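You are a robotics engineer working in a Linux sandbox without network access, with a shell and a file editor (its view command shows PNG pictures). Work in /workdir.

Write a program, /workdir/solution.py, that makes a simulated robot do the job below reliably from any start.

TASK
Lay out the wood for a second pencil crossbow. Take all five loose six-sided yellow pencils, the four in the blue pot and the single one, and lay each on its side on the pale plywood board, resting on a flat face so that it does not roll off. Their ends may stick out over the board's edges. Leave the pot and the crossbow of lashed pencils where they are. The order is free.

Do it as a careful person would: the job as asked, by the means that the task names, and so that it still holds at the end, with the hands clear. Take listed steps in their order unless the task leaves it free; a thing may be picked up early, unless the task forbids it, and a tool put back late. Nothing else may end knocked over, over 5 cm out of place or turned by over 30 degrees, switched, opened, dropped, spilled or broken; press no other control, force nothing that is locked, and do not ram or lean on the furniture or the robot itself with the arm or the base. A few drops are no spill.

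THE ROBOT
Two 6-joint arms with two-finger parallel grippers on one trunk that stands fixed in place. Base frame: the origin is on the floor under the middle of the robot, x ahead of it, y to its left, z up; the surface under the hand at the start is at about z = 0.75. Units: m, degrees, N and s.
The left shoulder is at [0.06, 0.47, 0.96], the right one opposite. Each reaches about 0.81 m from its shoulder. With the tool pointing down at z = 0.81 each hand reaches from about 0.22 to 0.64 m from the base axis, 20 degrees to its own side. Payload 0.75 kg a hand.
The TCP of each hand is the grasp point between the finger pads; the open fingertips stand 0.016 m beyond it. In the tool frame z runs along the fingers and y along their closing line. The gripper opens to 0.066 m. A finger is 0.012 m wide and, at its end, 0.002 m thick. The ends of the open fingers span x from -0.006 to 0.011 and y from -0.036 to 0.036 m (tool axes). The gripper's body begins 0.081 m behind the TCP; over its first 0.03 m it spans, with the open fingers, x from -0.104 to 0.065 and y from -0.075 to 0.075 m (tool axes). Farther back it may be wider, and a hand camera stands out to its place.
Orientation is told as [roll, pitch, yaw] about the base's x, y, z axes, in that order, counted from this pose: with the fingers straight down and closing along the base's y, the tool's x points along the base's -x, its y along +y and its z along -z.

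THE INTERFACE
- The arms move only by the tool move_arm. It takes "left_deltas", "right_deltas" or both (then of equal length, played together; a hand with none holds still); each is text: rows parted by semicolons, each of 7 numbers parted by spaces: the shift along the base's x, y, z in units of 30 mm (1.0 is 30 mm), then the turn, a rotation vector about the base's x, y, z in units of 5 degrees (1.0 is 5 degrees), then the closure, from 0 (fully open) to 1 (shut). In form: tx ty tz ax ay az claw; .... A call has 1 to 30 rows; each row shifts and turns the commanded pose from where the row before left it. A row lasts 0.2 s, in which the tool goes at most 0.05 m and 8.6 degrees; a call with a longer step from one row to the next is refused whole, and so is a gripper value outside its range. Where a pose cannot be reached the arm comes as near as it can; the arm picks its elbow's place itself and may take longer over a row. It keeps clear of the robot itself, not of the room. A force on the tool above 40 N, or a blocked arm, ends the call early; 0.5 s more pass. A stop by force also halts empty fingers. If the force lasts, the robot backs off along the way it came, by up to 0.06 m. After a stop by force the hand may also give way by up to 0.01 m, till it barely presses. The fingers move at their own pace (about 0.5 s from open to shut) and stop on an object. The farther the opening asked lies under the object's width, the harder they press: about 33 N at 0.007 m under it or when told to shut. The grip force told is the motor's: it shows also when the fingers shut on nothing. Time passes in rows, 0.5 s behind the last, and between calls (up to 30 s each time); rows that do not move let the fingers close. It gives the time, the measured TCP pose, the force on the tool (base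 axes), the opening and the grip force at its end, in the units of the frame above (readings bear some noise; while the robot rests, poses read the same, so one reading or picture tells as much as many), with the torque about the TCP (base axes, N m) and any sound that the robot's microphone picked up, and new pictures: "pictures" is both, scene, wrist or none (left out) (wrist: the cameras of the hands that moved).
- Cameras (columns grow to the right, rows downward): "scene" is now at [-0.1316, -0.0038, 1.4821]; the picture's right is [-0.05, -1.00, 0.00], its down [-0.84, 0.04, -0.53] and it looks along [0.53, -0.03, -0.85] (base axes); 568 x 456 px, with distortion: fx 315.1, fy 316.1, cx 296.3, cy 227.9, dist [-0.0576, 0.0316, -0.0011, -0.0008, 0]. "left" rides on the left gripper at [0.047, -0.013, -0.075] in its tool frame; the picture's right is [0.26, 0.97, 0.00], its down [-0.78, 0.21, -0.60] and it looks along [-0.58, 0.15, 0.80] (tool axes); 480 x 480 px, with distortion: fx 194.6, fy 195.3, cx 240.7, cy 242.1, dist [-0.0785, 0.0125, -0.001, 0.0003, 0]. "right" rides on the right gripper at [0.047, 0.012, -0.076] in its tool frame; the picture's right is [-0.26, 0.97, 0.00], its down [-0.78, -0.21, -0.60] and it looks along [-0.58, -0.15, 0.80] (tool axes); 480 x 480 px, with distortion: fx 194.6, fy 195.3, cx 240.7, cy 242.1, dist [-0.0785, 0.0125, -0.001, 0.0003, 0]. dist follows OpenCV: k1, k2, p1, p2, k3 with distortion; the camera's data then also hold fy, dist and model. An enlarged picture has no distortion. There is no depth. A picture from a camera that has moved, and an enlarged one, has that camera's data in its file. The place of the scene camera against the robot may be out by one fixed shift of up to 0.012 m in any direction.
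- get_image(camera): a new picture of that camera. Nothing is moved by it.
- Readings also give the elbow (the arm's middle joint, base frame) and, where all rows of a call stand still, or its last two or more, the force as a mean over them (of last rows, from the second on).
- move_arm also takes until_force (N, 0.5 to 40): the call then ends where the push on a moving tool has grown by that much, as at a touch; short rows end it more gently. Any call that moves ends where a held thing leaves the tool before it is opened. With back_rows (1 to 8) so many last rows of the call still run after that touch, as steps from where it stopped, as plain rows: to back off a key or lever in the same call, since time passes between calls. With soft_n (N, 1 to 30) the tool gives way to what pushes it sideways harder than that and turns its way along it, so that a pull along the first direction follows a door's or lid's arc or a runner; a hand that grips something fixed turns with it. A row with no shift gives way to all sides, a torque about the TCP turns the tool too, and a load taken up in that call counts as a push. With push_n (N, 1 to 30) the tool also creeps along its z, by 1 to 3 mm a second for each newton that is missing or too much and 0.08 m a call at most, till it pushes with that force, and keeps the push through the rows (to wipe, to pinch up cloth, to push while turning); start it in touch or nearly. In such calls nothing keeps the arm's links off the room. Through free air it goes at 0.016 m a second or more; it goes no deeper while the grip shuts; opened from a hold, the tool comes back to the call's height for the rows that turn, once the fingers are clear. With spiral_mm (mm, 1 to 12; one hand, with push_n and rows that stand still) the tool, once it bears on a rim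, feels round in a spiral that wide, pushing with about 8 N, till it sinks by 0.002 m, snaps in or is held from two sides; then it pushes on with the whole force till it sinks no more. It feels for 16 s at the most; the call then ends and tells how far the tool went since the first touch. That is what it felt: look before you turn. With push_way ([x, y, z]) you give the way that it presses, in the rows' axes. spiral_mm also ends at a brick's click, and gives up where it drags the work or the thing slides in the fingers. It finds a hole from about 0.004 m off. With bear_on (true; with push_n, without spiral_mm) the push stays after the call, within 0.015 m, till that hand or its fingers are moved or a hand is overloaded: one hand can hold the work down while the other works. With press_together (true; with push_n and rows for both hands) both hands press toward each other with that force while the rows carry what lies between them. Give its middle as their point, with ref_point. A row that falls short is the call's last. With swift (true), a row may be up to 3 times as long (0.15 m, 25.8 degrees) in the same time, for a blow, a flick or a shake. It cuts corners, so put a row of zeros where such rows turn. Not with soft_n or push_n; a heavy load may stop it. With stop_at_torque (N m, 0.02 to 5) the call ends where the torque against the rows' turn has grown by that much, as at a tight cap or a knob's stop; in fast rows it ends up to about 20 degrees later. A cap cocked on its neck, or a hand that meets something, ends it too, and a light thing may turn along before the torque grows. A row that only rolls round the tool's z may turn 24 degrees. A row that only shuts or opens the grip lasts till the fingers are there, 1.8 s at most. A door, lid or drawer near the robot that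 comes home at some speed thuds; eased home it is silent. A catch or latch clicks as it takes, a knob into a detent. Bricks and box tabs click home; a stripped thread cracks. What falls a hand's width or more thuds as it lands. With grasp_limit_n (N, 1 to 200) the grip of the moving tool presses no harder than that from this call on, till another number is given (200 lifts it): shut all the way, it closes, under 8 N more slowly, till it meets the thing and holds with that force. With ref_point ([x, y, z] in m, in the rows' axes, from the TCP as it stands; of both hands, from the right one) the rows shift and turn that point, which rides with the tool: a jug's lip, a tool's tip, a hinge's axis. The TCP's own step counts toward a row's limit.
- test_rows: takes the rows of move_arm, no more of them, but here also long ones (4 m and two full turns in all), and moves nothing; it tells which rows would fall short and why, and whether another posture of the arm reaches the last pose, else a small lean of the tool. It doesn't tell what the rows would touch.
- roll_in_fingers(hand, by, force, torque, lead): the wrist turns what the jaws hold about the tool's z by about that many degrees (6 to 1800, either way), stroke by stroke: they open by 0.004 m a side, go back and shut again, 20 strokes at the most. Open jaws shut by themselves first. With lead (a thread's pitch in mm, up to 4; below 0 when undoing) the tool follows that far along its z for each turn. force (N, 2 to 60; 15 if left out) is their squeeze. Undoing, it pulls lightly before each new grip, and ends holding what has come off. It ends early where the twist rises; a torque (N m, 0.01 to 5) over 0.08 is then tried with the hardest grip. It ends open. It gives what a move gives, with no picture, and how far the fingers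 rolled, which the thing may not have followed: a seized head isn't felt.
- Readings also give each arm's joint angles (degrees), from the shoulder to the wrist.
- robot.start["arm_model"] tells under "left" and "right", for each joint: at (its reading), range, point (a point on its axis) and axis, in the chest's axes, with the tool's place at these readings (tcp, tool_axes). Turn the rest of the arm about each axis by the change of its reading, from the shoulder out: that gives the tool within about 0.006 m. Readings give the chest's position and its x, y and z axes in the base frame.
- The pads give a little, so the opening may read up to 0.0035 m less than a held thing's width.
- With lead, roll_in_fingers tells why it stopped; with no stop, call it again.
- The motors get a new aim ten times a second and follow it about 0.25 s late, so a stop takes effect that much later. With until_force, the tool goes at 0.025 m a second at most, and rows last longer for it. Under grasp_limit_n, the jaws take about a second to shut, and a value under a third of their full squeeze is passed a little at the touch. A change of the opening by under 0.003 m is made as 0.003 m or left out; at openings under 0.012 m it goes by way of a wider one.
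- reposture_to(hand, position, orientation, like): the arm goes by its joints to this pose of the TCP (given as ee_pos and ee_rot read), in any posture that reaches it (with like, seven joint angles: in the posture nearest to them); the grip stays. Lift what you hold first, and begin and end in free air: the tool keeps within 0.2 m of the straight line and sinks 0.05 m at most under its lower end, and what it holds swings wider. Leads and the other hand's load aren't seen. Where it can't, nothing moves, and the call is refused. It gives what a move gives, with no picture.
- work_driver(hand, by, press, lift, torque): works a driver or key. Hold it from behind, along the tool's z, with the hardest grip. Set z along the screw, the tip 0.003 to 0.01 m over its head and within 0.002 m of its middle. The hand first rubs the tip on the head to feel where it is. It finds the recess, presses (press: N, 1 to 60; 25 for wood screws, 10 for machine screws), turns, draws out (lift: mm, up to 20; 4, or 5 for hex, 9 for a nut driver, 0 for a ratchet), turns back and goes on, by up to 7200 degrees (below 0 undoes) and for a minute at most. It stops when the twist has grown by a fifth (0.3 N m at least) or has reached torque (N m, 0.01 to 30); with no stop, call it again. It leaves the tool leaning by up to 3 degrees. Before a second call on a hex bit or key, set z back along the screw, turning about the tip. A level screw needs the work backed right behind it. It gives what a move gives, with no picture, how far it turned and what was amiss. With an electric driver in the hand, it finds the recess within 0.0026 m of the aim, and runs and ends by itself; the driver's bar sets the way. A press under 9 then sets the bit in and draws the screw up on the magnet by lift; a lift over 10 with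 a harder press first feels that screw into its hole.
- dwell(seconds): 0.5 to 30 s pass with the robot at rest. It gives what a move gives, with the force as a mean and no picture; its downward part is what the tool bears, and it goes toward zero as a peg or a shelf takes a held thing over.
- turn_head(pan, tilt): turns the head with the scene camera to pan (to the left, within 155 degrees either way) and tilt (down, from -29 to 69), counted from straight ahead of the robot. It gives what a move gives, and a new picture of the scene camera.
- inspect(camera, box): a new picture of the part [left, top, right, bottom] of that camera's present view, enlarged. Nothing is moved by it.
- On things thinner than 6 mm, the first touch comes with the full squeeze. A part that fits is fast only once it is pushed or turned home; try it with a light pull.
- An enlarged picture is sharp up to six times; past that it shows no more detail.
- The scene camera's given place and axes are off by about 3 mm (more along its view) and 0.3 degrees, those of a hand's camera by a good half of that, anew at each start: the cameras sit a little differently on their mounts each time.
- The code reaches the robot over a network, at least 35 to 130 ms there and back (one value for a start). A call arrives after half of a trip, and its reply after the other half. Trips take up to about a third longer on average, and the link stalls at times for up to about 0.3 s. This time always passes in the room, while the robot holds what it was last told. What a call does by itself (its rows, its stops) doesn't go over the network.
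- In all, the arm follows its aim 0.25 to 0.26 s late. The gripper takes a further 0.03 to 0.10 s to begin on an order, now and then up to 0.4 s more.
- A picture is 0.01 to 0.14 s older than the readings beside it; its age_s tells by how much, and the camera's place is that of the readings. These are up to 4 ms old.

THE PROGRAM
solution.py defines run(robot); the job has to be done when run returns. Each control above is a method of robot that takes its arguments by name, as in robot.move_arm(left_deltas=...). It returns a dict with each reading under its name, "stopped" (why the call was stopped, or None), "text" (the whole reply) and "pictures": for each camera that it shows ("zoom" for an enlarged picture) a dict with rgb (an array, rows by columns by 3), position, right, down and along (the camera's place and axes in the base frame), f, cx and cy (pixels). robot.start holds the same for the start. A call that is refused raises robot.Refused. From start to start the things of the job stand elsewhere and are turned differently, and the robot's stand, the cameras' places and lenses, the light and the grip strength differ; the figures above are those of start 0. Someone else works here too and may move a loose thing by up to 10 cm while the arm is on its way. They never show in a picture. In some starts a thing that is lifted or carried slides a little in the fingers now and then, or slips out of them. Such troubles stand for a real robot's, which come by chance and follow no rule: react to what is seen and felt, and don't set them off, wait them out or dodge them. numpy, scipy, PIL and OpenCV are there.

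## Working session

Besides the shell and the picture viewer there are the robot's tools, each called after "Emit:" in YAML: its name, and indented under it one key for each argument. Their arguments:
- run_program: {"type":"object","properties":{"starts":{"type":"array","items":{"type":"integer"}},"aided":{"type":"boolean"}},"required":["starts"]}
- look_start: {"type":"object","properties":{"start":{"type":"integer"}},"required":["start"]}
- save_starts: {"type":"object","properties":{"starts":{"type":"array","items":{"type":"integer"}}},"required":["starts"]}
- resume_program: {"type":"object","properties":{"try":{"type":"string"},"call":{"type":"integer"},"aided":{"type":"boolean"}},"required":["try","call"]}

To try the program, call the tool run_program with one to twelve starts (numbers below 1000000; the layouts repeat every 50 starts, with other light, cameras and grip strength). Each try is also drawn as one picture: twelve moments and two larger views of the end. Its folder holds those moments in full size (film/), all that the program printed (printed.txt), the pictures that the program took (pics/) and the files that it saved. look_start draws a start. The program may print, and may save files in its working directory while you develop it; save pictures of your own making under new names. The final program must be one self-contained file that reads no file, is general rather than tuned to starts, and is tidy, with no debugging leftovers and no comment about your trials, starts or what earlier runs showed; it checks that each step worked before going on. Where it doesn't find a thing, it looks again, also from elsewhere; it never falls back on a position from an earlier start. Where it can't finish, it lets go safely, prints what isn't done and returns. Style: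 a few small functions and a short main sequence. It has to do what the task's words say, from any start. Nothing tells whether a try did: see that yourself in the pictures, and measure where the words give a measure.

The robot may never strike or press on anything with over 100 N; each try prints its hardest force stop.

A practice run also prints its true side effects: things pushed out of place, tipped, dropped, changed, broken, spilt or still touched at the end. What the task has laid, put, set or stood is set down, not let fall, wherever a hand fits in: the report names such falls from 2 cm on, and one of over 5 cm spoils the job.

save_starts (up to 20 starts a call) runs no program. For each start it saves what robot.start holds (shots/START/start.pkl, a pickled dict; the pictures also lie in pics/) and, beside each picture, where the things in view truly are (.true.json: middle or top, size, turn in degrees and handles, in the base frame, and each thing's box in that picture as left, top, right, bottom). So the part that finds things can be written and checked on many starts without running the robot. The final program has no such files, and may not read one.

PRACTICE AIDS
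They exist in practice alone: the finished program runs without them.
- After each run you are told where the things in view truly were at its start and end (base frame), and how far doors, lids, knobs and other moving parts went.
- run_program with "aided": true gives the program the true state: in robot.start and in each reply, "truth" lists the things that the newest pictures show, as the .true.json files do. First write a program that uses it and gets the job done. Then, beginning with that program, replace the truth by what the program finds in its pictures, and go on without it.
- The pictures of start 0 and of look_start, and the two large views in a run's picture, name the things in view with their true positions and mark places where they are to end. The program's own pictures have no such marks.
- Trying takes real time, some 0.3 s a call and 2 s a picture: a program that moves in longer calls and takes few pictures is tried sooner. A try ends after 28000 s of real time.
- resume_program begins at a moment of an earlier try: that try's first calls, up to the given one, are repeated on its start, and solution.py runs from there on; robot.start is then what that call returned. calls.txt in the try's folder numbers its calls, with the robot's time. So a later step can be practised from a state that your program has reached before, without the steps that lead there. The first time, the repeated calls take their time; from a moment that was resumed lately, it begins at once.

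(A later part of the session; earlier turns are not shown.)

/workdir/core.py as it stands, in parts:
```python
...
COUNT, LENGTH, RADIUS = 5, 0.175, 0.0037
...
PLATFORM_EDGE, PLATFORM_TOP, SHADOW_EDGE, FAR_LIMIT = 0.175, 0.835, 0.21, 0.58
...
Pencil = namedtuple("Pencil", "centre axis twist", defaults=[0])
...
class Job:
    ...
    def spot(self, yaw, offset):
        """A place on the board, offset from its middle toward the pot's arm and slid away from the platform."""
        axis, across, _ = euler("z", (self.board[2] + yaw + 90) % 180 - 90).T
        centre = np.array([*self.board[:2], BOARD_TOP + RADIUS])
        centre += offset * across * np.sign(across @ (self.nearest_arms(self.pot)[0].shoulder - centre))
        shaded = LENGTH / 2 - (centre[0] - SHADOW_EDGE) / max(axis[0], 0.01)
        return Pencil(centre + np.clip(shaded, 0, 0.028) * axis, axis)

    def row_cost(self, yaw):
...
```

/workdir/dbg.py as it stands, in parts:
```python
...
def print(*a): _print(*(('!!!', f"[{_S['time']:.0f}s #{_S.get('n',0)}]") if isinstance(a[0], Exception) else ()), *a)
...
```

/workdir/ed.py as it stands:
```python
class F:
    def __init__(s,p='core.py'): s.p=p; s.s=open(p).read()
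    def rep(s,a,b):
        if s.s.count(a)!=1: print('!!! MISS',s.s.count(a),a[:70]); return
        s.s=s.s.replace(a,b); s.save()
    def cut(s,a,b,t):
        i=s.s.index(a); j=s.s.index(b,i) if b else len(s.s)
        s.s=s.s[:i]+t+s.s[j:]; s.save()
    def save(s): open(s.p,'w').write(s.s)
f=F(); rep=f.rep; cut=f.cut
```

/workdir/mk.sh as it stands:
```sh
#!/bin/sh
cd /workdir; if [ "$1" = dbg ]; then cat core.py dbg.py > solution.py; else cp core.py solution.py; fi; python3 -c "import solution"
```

Emit:
run_program:
  starts: [678,52022,20,1128,8821]

```text
start 678: the program ran to its end; ended at 621 s after 263 calls; force stops 0; side effects: none; picture: runs/017_start678/film.png
truly, at the start (base frame, m): yellow pencil middle [0.278, -0.277, 0.84], turned -90.0 degrees; plywood board middle [0.249, -0.02, 0.756], turned 88.0 degrees; yellow pencil middle [0.297, -0.242, 0.84], turned -90.0 degrees; yellow pencil middle [0.261, -0.223, 0.84], turned -90.0 degrees; yellow pencil middle [0.243, -0.258, 0.84], turned -90.0 degrees; yellow pencil middle [0.29, 0.2, 0.754], turned -90.0 degrees; rubber band middle [0.458, 0.059, 0.751]; pencil pot middle [0.27, -0.25, 0.8], turned -90.0 degrees; knotted rubber band middle [0.474, -0.344, 0.751]; knotted rubber band middle [0.467, -0.405, 0.751]; rubber band middle [0.632, 0.05, 0.751]; spare plastic dart middle [0.468, 0.283, 0.756], turned -88.0 degrees; spare plastic dart middle [0.498, 0.274, 0.756], turned -90.0 degrees; spare plastic dart middle [0.483, 0.283, 0.756], turned -89.0 degrees; red dart tray middle [0.49, 0.28, 0.758], turned -90.0 degrees; spare plastic dart middle [0.512, 0.281, 0.756], turned -91.0 degrees
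truly, at the end (base frame, m): yellow pencil middle [0.279, 0.003, 0.765], turned -88.0 degrees; plywood board middle [0.248, -0.014, 0.756], turned 89.0 degrees; yellow pencil middle [0.277, -0.021, 0.765], turned -92.0 degrees; yellow pencil middle [0.275, -0.065, 0.765], turned 87.0 degrees; yellow pencil middle [0.278, -0.048, 0.765], turned -92.0 degrees; yellow pencil middle [0.279, 0.022, 0.766], turned 88.0 degrees; pencil pot middle [0.268, -0.25, 0.8], turned -89.0 degrees; knotted rubber band middle [0.467, -0.405, 0.751]; knotted rubber band middle [0.474, -0.344, 0.751]; spare plastic dart middle [0.468, 0.283, 0.756], turned -88.0 degrees; spare plastic dart middle [0.483, 0.283, 0.756], turned -89.0 degrees; red dart tray middle [0.49, 0.28, 0.758], turned -90.0 degrees; spare plastic dart middle [0.498, 0.274, 0.756], turned -90.0 degrees; white plastic dart middle [0.563, -0.37, 0.751], turned -90.0 degrees; spare plastic dart middle [0.512, 0.281, 0.756], turned -91.0 degrees; clothes peg lever middle [0.514, -0.678, 0.759], turned to -0.0 degrees (shut 0.0, open 19.0)
truly, parts that move: red target paddle turns from 0 (shut) to 92 (open) degrees: -0 at the start, -0 to -0 on the way, -0 at the end; lamp head turns from -50 (shut) to 25 (open) degrees: 0 at the start, 0 to 0 on the way, 0 at the end; clothes peg lever turns from 0 (shut) to 19 (open) degrees: -0 at the start, -0 to -0 on the way, -0 at the end; blue target paddle turns from 0 (shut) to 92 (open) degrees: -0 at the start, -0 to -0 on the way, -0 at the end
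!!! [438s #177] a pencil has come to rest on an edge
All five pencils lie on the board.
real 549 sim 621.1

start 52022: the program ran to its end; ended at 531 s after 227 calls; force stops 0; side effects: none; picture: runs/017_start52022/film.png
truly, at the start (base frame, m): yellow pencil middle [0.278, -0.277, 0.84], turned -90.0 degrees; plywood board middle [0.306, 0.02, 0.756], turned 33.0 degrees; yellow pencil middle [0.297, -0.242, 0.84], turned -90.0 degrees; yellow pencil middle [0.261, -0.223, 0.84], turned -90.0 degrees; yellow pencil middle [0.243, -0.258, 0.84], turned -90.0 degrees; yellow pencil middle [0.29, 0.2, 0.754], turned -90.0 degrees; rubber band middle [0.458, 0.059, 0.751]; knotted rubber band middle [0.474, -0.344, 0.751]; knotted rubber band middle [0.467, -0.405, 0.751]; pencil pot middle [0.27, -0.25, 0.8], turned -90.0 degrees; white plastic dart middle [0.563, -0.37, 0.751], turned -90.0 degrees; pen barrel middle [0.599, -0.368, 0.754], turned 93.0 degrees; rubber band middle [0.632, 0.05, 0.751]; lamp head middle [0.678, -0.356, 1.219], turned to 0.0 degrees (shut -50.0, open 25.0); spare plastic dart middle [0.468, 0.283, 0.756], turned -88.0 degrees; spare plastic dart middle [0.498, 0.274, 0.756], turned -90.0 degrees
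truly, at the end (base frame, m): yellow pencil middle [0.315, 0.004, 0.765], turned -58.0 degrees; plywood board middle [0.306, 0.019, 0.756], turned 32.0 degrees; yellow pencil middle [0.304, 0.019, 0.765], turned -59.0 degrees; yellow pencil middle [0.297, 0.038, 0.765], turned 122.0 degrees; yellow pencil middle [0.325, -0.014, 0.765], turned -58.0 degrees; yellow pencil middle [0.285, 0.049, 0.766], turned -58.0 degrees; pencil pot middle [0.27, -0.249, 0.8], turned -90.0 degrees; knotted rubber band middle [0.467, -0.405, 0.751]; spare plastic dart middle [0.468, 0.283, 0.756], turned -88.0 degrees; spare plastic dart middle [0.483, 0.283, 0.756], turned -89.0 degrees; red dart tray middle [0.49, 0.28, 0.758], turned -90.0 degrees; spare plastic dart middle [0.498, 0.274, 0.756], turned -90.0 degrees; lamp head middle [0.678, -0.356, 1.219], turned to 0.0 degrees (shut -50.0, open 25.0); white plastic dart middle [0.563, -0.37, 0.751], turned -90.0 degrees; spare plastic dart middle [0.512, 0.281, 0.756], turned -91.0 degrees; red target paddle middle [0.609, 0.324, 0.807], turned to -0.0 degrees (shut 0.0, open 92.0)
truly, parts that move: lamp head turns from -50 (shut) to 25 (open) degrees: 0 at the start, 0 to 0 on the way, 0 at the end; red target paddle turns from 0 (shut) to 92 (open) degrees: -0 at the start, -0 to -0 on the way, -0 at the end; blue target paddle turns from 0 (shut) to 92 (open) degrees: -0 at the start, -0 to -0 on the way, -0 at the end; clothes peg lever turns from 0 (shut) to 19 (open) degrees: -0 at the start, -0 to -0 on the way, -0 at the end
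All five pencils lie on the board.
real 458 sim 531.2

start 20: the program ran to its end; ended at 594 s after 234 calls; force stops 0; side effects: none; picture: runs/017_start20/film.png
truly, at the start (base frame, m): yellow pencil middle [0.378, -0.227, 0.84], turned -90.0 degrees; plywood board middle [0.283, -0.015, 0.756], turned 42.0 degrees; yellow pencil middle [0.397, -0.192, 0.84], turned -90.0 degrees; yellow pencil middle [0.361, -0.173, 0.84], turned -90.0 degrees; yellow pencil middle [0.343, -0.208, 0.84], turned -90.0 degrees; yellow pencil middle [0.39, 0.25, 0.754], turned -90.0 degrees; pencil pot middle [0.37, -0.2, 0.8], turned -90.0 degrees; rubber band middle [0.559, 0.109, 0.751]; knotted rubber band middle [0.574, -0.294, 0.751]; knotted rubber band middle [0.567, -0.355, 0.751]; spare plastic dart middle [0.568, 0.333, 0.756], turned -88.0 degrees; spare plastic dart middle [0.583, 0.333, 0.756], turned -89.0 degrees; red dart tray middle [0.59, 0.33, 0.758], turned -90.0 degrees; spare plastic dart middle [0.598, 0.324, 0.756], turned -90.0 degrees; spare plastic dart middle [0.612, 0.331, 0.756], turned -91.0 degrees
truly, at the end (base frame, m): yellow pencil middle [0.272, 0.002, 0.765], turned -46.0 degrees; plywood board middle [0.283, -0.016, 0.756], turned 42.0 degrees; yellow pencil middle [0.282, -0.016, 0.765], turned -48.0 degrees; yellow pencil middle [0.307, -0.042, 0.765], turned 131.0 degrees; yellow pencil middle [0.296, -0.026, 0.765], turned -49.0 degrees; yellow pencil middle [0.269, 0.023, 0.766], turned -48.0 degrees; pencil pot middle [0.37, -0.2, 0.8], turned -90.0 degrees; pencil crossbow middle [0.368, -0.765, 0.76], turned -90.0 degrees; knotted rubber band middle [0.567, -0.355, 0.751]; spare plastic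 dart middle [0.568, 0.333, 0.756], turned -88.0 degrees; spare plastic dart middle [0.583, 0.333, 0.756], turned -89.0 degrees; red dart tray middle [0.59, 0.33, 0.758], turned -90.0 degrees; spare plastic dart middle [0.598, 0.324, 0.756], turned -90.0 degrees
truly, parts that move: red target paddle turns from 0 (shut) to 92 (open) degrees: -0 at the start, -0 to -0 on the way, -0 at the end; lamp head turns from -50 (shut) to 25 (open) degrees: 0 at the start, 0 to 0 on the way, 0 at the end; clothes peg lever turns from 0 (shut) to 19 (open) degrees: -0 at the start, -0 to -0 on the way, -0 at the end; clothes peg lever turns from 0 (shut) to 19 (open) degrees: -0 at the start, -0 to -0 on the way, -0 at the end; clothes peg lever turns from 0 (shut) to 19 (open) degrees: -0 at the start, -0 to -0 on the way, -0 at the end; blue target paddle turns from 0 (shut) to 92 (open) degrees: -0 at the start, -0 to -0 on the way, -0 at the end
All five pencils lie on the board.
real 505 sim 594.2

start 1128: the program ran to its end; ended at 616 s after 264 calls; force stops 0; side effects: none; picture: runs/017_start1128/film.png
truly, at the start (base frame, m): yellow pencil middle [0.278, -0.277, 0.84], turned -90.0 degrees; plywood board middle [0.249, -0.02, 0.756], turned 88.0 degrees; yellow pencil middle [0.297, -0.242, 0.84], turned -90.0 degrees; yellow pencil middle [0.261, -0.223, 0.84], turned -90.0 degrees; yellow pencil middle [0.243, -0.258, 0.84], turned -90.0 degrees; yellow pencil middle [0.29, 0.2, 0.754], turned -90.0 degrees; pencil pot middle [0.27, -0.25, 0.8], turned -90.0 degrees; rubber band middle [0.458, 0.059, 0.751]; knotted rubber band middle [0.474, -0.344, 0.751]; knotted rubber band middle [0.467, -0.405, 0.751]; white plastic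 dart middle [0.563, -0.37, 0.751], turned -90.0 degrees; spare plastic dart middle [0.468, 0.283, 0.756], turned -88.0 degrees; rubber band middle [0.632, 0.05, 0.751]; pen barrel middle [0.599, -0.368, 0.754], turned 93.0 degrees; spare plastic dart middle [0.498, 0.274, 0.756], turned -90.0 degrees; spare plastic dart middle [0.483, 0.283, 0.756], turned -89.0 degrees
truly, at the end (base frame, m): yellow pencil middle [0.279, 0.0, 0.765], turned 88.0 degrees; plywood board middle [0.249, -0.02, 0.756], turned 88.0 degrees; yellow pencil middle [0.28, -0.018, 0.765], turned 88.0 degrees; yellow pencil middle [0.277, -0.065, 0.765], turned -90.0 degrees; yellow pencil middle [0.275, -0.041, 0.765], turned -91.0 degrees; yellow pencil middle [0.277, 0.018, 0.766], turned 88.0 degrees; pencil pot middle [0.267, -0.249, 0.8], turned -87.0 degrees; knotted rubber band middle [0.467, -0.405, 0.751]; knotted rubber band middle [0.474, -0.344, 0.751]; spare plastic dart middle [0.468, 0.283, 0.756], turned -88.0 degrees; spare plastic dart middle [0.483, 0.283, 0.756], turned -89.0 degrees; red dart tray middle [0.49, 0.28, 0.758], turned -90.0 degrees; spare plastic dart middle [0.498, 0.274, 0.756], turned -90.0 degrees; spare plastic dart middle [0.512, 0.281, 0.756], turned -91.0 degrees; white plastic dart middle [0.563, -0.37, 0.751], turned -90.0 degrees; lamp head middle [0.678, -0.356, 1.219], turned to 0.0 degrees (shut -50.0, open 25.0)
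truly, parts that move: red target paddle turns from 0 (shut) to 92 (open) degrees: -0 at the start, -0 to -0 on the way, -0 at the end; clothes peg lever turns from 0 (shut) to 19 (open) degrees: -0 at the start, -0 to -0 on the way, -0 at the end; lamp head turns from -50 (shut) to 25 (open) degrees: 0 at the start, 0 to 0 on the way, 0 at the end; blue target paddle turns from 0 (shut) to 92 (open) degrees: -0 at the start, -0 to -0 on the way, -0 at the end
!!! [291s #112] a pencil has come to rest on an edge
All five pencils lie on the board.
real 541 sim 616.2

start 8821: the program ran to its end; ended at 628 s after 232 calls; force stops 0; side effects: none; picture: runs/017_start8821/film.png
truly, at the start (base frame, m): yellow pencil middle [0.328, -0.227, 0.84], turned -90.0 degrees; plywood board middle [0.365, 0.096, 0.756], turned -62.0 degrees; yellow pencil middle [0.347, -0.192, 0.84], turned -90.0 degrees; yellow pencil middle [0.311, -0.173, 0.84], turned -90.0 degrees; yellow pencil middle [0.293, -0.208, 0.84], turned -90.0 degrees; yellow pencil middle [0.34, 0.25, 0.754], turned -90.0 degrees; pencil pot middle [0.32, -0.2, 0.8], turned -90.0 degrees; rubber band middle [0.509, 0.109, 0.751]; knotted rubber band middle [0.524, -0.294, 0.751]; knotted rubber band middle [0.517, -0.355, 0.751]; white plastic dart middle [0.613, -0.32, 0.751], turned -90.0 degrees; pen barrel middle [0.649, -0.318, 0.754], turned 93.0 degrees; spare plastic dart middle [0.518, 0.333, 0.756], turned -88.0 degrees; spare plastic dart middle [0.533, 0.333, 0.756], turned -89.0 degrees; spare plastic dart middle [0.548, 0.324, 0.756], turned -90.0 degrees; red dart tray middle [0.54, 0.33, 0.758], turned -90.0 degrees
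truly, at the end (base frame, m): yellow pencil middle [0.356, 0.114, 0.765], turned 120.0 degrees; plywood board middle [0.365, 0.098, 0.756], turned -62.0 degrees; yellow pencil middle [0.365, 0.098, 0.765], turned -62.0 degrees; yellow pencil middle [0.384, 0.066, 0.765], turned -62.0 degrees; yellow pencil middle [0.372, 0.085, 0.765], turned 118.0 degrees; yellow pencil middle [0.347, 0.13, 0.766], turned -62.0 degrees; pencil pot middle [0.32, -0.2, 0.8], turned -90.0 degrees; knotted rubber band middle [0.517, -0.355, 0.751]; pencil crossbow middle [0.318, -0.765, 0.76], turned -90.0 degrees; spare plastic dart middle [0.518, 0.333, 0.756], turned -88.0 degrees; spare plastic dart middle [0.533, 0.333, 0.756], turned -89.0 degrees; red dart tray middle [0.54, 0.33, 0.758], turned -90.0 degrees; spare plastic dart middle [0.548, 0.324, 0.756], turned -90.0 degrees; clothes peg lever middle [0.564, -0.628, 0.759], turned to -0.0 degrees (shut 0.0, open 19.0); spare plastic dart middle [0.562, 0.331, 0.756], turned -91.0 degrees; clothes peg middle [0.572, -0.625, 0.759], turned -90.0 degrees
truly, parts that move: red target paddle turns from 0 (shut) to 92 (open) degrees: -0 at the start, -0 to -0 on the way, -0 at the end; clothes peg lever turns from 0 (shut) to 19 (open) degrees: -0 at the start, -0 to -0 on the way, -0 at the end; blue target paddle turns from 0 (shut) to 92 (open) degrees: -0 at the start, -0 to -0 on the way, -0 at the end; lamp head turns from -50 (shut) to 25 (open) degrees: 0 at the start, 0 to 0 on the way, 0 at the end
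All five pencils lie on the board.
real 530 sim 627.5
```

```bash
cd /workdir && python3 -c "
from PIL import Image
im=Image.open('runs/017_start678/film.png').convert('RGB'); print(im.size); im.thumbnail((1100,1100)); im.save('/tmp/a.jpg',quality=80)"; for r in 678 1128; do grep -E "choose|twist|settle|!!!" runs/017_start$r/log.txt | sed 's/ w None None//; s/cpu.*//' | awk '/twist/{printf "%s ", $NF; next}{print ""; printf "%s  ", $0}' | cut -c1-190; done
```

```text
(1280, 1000)

[193s #62] choose left [0.302 0.201 0.754] q [  48.   25.  118.   -0.   37. -131.] held [ 2.   0.  11.3] [1. 0. 0.] cost 1.98 row 90   
[205s #67]    settle off [ 0.6 -0.9  2. ] F [2.7, -1.7, 16.6] w 0.0252 q [  48.   25.  118.   -0.   37. -131.]  -6 
[222s #77]    settle off [ 0.1 -0.7  1. ] F [-8.0, 16.1, 7.8] w 0.0064 q [61. 40. 85.  6. 48. 55.]  -29 
[258s #93] choose right [ 0.291 -0.277  0.84 ] q [ -7.  26. 152.  94.  87.   9.] held [-51.1   0.   23.7] [ 0.97  0.   -0.26] cost 4.44 row 90   
[270s #98]    settle off [ 1.3  0.5 -0.2] F [4.4, -2.2, -10.5] w 0.0241 q [ -7.  26. 152.  94.  87.   9.]  -20 
[294s #108]    settle off [ 1.4 -0.7  1.4] F [4.3, 2.2, 5.9] w 0.0062 q [  49.   46.   78.   34.   53. -153.]  -27 28 
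[329s #125] choose right [ 0.31  -0.243  0.84 ] q [   5.   34.  125.   80.   94. -147.] held [57.  -0.   9.5] [-1.  0.  0.] cost 2.39 row 90   
[344s #131]    settle off [ 0.3  0.6 -0.3] F [11.6, -0.2, -10.5] w 0.0235 q [   5.   34.  125.   80.   94. -147.]  18 
[365s #142]    settle off [-0.3 -0.9 -1. ] F [-1.1, -2.2, 6.8] w 0.0064 q [  65.   30.  109.   27.   21. -137.]  -27 28 
[403s #159] choose right [ 0.256 -0.259  0.84 ] q [  6.  18. 137.  64.  82.  10.] held [-51.1   0.   23.7] [ 0.97  0.   -0.26] cost 2.61 row 90   
[412s #163]    settle off [2.1 0.3 0.1] F [4.4, -1.4, 5.9] w 0.0244 q [  6.  18. 137.  64.  82.  10.]  -1 
[433s #172]    settle off [-0.3  0.4  0.9] F [-1.7, -2.7, 4.1] w 0.0067 q [  51.   50.   66.   13.   74. -131.]  -29 2 
!!! [438s #177] a pencil has come to rest on an edge  
[489s #197] choose right [ 0.289 -0.049  0.766] q [56. 45. 78. 14. 66. 52.] held [ 1.1  0.  12.8] [-0.97  0.   -0.26] cost 3.67 row 90   
[499s #201]    settle off [ 1.8 -0.5  1. ] F [4.1, 4.5, 4.7] w 0.0241 q [56. 45. 78. 14. 66. 52.]  -27 
[513s #212]    settle off [ 0.6 -0.1  0.7] F [-6.0, -8.2, 6.1] w 0.0062 q [50. 36. 98. 40. 43. 20.]  -25 29 
[547s #229] choose right [ 0.268 -0.226  0.84 ] q [ 17.  15. 129.  64.  75.  36.] held [-51.1   0.   23.7] [ 0.97  0.   -0.26] cost 2.32 row 90   
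[556s #234]    settle off [0.5 0.4 0.2] F [3.2, 0.0, 5.7] w 0.0241 q [ 17.  15. 129.  64.  75.  36.]  7 
[578s #244]    settle off [-0.1  0.1 -0.2] F [-0.6, 1.1, 4.4] w 0.0067 q [  52.   52.   63.    8.   81. -127.]  -27 29 

[186s #60] choose left [0.302 0.201 0.754] q [  48.   25.  118.    0.   36. -131.] held [ 2.  -0.  11.3] [1. 0. 0.] cost 1.98 row 90   
[199s #65]    settle off [ 0.1 -0.6  2. ] F [3.7, -5.5, 10.4] w 0.0238 q [  48.   25.  118.    0.   36. -131.]  -5 
[214s #74]    settle off [-1.7  0.1  0.6] F [1.5, -3.1, 5.0] w 0.0063 q [61. 40. 85.  5. 48. 56.]  28 
[250s #90] choose right [ 0.292 -0.277  0.84 ] q [ -7.  26. 151.  93.  87.  10.] held [-51.1  -0.   23.7] [ 0.97  0.   -0.26] cost 4.41 row 90   
[262s #95]    settle off [ 0.5 -0.4 -1.1] F [6.3, -2.3, 5.3] w 0.0244 q [ -7.  26. 151.  93.  87.  10.]  -20 
[287s #107]    settle off [-0.7 -0.  -0.5] F [-8.6, -9.3, 5.5] w 0.0059 q [  49.   46.   77.   34.   53. -153.]  -28 -1 
!!! [291s #112] a pencil has come to rest on an edge  
[350s #134] choose left [0.29  0.    0.766] q [59. 53. 60. 13. 75. 53.] held [ 1.1  0.  12.8] [-0.97  0.   -0.26] cost 9.26 row 90   
[362s #139]    settle off [-0.  -0.6  0.6] F [7.6, -9.5, 9.7] w 0.0145 q [59. 53. 60. 13. 75. 53.]  29 
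[373s #147]    settle off [ 1.3  0.9 -1.2] F [-0.9, 3.3, 3.9] w 0.0059 q [53. 43. 85. 36. 49. 25.]  -26 -29 
[408s #164] choose right [ 0.311 -0.242  0.84 ] q [   6.   34.  124.   79.   94. -146.] held [57.   0.   9.5] [-1.  0.  0.] cost 2.38 row 90   
[421s #169]    settle off [ 1.3 -1.  -1.2] F [11.2, 0.1, -12.0] w 0.0241 q [   6.   34.  124.   79.   94. -146.]  16 
[441s #179]    settle off [1.5 0.7 0.6] F [-5.3, -11.2, 5.8] w 0.0063 q [  66.   33.  101.   11.   32. -120.]  -28 27 
[476s #196] choose right [ 0.256 -0.258  0.84 ] q [  3.  17. 145.  75.  80.   4.] held [-51.1   0.   23.7] [ 0.97  0.   -0.26] cost 2.67 row 90   
[487s #203]    settle off [-1.4  0.8 -0.5] F [9.9, -1.5, -7.9] w 0.0241 q [  3.  17. 145.  75.  80.   4.]  24 
[510s #215]    settle off [0.5 0.8 1.6] F [4.2, 3.2, 4.8] w 0.0059 q [  46.   42.   86.   36.   50. -159.]  -29 -29 
[545s #232] choose right [ 0.267 -0.225  0.84 ] q [ 18.  16. 128.  61.  76.  36.] held [-51.1   0.   23.7] [ 0.97  0.   -0.26] cost 2.36 row 90   
[554s #236]    settle off [ 0.1  0.2 -0.4] F [4.7, -0.3, 5.9] w 0.0241 q [ 18.  16. 128.  61.  76.  36.]  8 
[574s #245]    settle off [1.1 0.3 1.5] F [3.4, 4.8, 4.6] w 0.0066 q [  52.   53.   61.    8.   82. -127.]  -28 26 
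```

View /tmp/a.jpg

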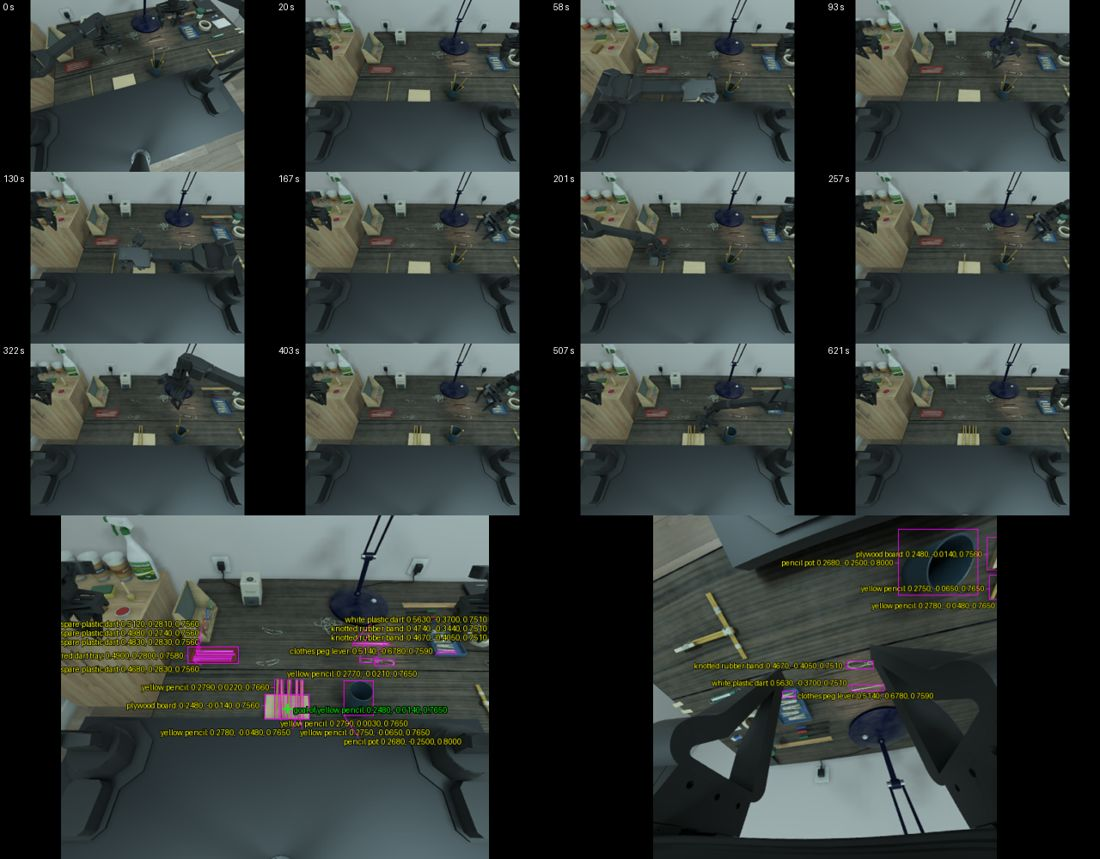

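```bash
cd /workdir && python3 - <<'E'
from ed import *
rep('''        shaded = LENGTH / 2 - (centre[0] - SHADOW_EDGE) / max(axis[0], 0.01)
        return Pencil(centre + np.clip(shaded, 0, 0.028) * axis, axis)
''','''        slide = LENGTH / 2 - (centre[0] - PLATFORM_EDGE - 0.015) / max(axis[0], 0.01)
        return Pencil(centre + np.clip(slide, 0, 0.028) * axis, axis)
''')
E
cp core.py core_v5.py; ./mk.sh dbg; XMAX=.265 NOISE=.002 timeout 560 python3 mock.py 50 66 | cut -c1-230
```

```text
50 on=5 pot [ 0.37 -0.2 ] board [ 0.24  0.1  85.16] sim 507 cpu 20 worst -0.0001 right@461 | 
51 on=5 pot [ 0.37 -0.15] board [ 0.24  0.15 94.85] sim 543 cpu 19 worst 0.0003 right@347 | 
52 on=5 pot [ 0.27 -0.2 ] board [ 0.24 -0.01 85.6 ] sim 520 cpu 21 worst 0.0009 right@477 | 
53 on=5 pot [ 0.27 -0.25] board [  0.26   0.03 176.96] sim 507 cpu 20 worst 0.0033 right@254 | 
54 on=5 pot [ 0.32 -0.15] board [0.26 0.05 1.49] sim 602 cpu 21 worst 0.0032 right@531 | 
55 on=5 pot [ 0.32 -0.15] board [  0.25   0.   100.58] sim 538 cpu 20 worst -0.0001 right@433 | 
56 on=5 pot [ 0.37 -0.2 ] board [ 0.26  0.03 82.15] sim 539 cpu 21 worst 0.0036 left@206 | 
57 on=5 pot [ 0.37 -0.2 ] board [ 0.26  0.14 88.88] sim 537 cpu 18 worst 0.0002 right@277 | 
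58 on=5 pot [ 0.37 -0.15] board [ 0.26 -0.04 83.36] sim 575 cpu 22 worst 0.0003 right@460 | 
59 on=5 pot [ 0.32 -0.2 ] board [ 0.26 -0.04 93.69] sim 582 cpu 22 worst 0.0034 right@512 | 
60 on=5 pot [ 0.27 -0.25] board [ 0.25 -0.07 88.82] sim 498 cpu 20 worst 0.003 right@379 | 
61 on=5 pot [ 0.27 -0.2 ] board [  0.26  -0.05 109.55] sim 530 cpu 20 worst 0.0027 right@464 | 
62 on=5 pot [ 0.37 -0.2 ] board [ 0.25  0.04 97.03] sim 525 cpu 19 worst 0.0037 right@466 | 
63 on=5 pot [ 0.37 -0.15] board [ 0.26  0.02 87.6 ] sim 523 cpu 21 worst 0.0037 right@286 | 
64 on=5 pot [ 0.27 -0.25] board [ 0.26 -0.05  3.74] sim 486 cpu 20 worst 0.0032 right@372 | 
65 on=5 pot [ 0.32 -0.15] board [ 0.26  0.04 80.16] sim 542 cpu 21 worst 0.0036 right@415 | 
```

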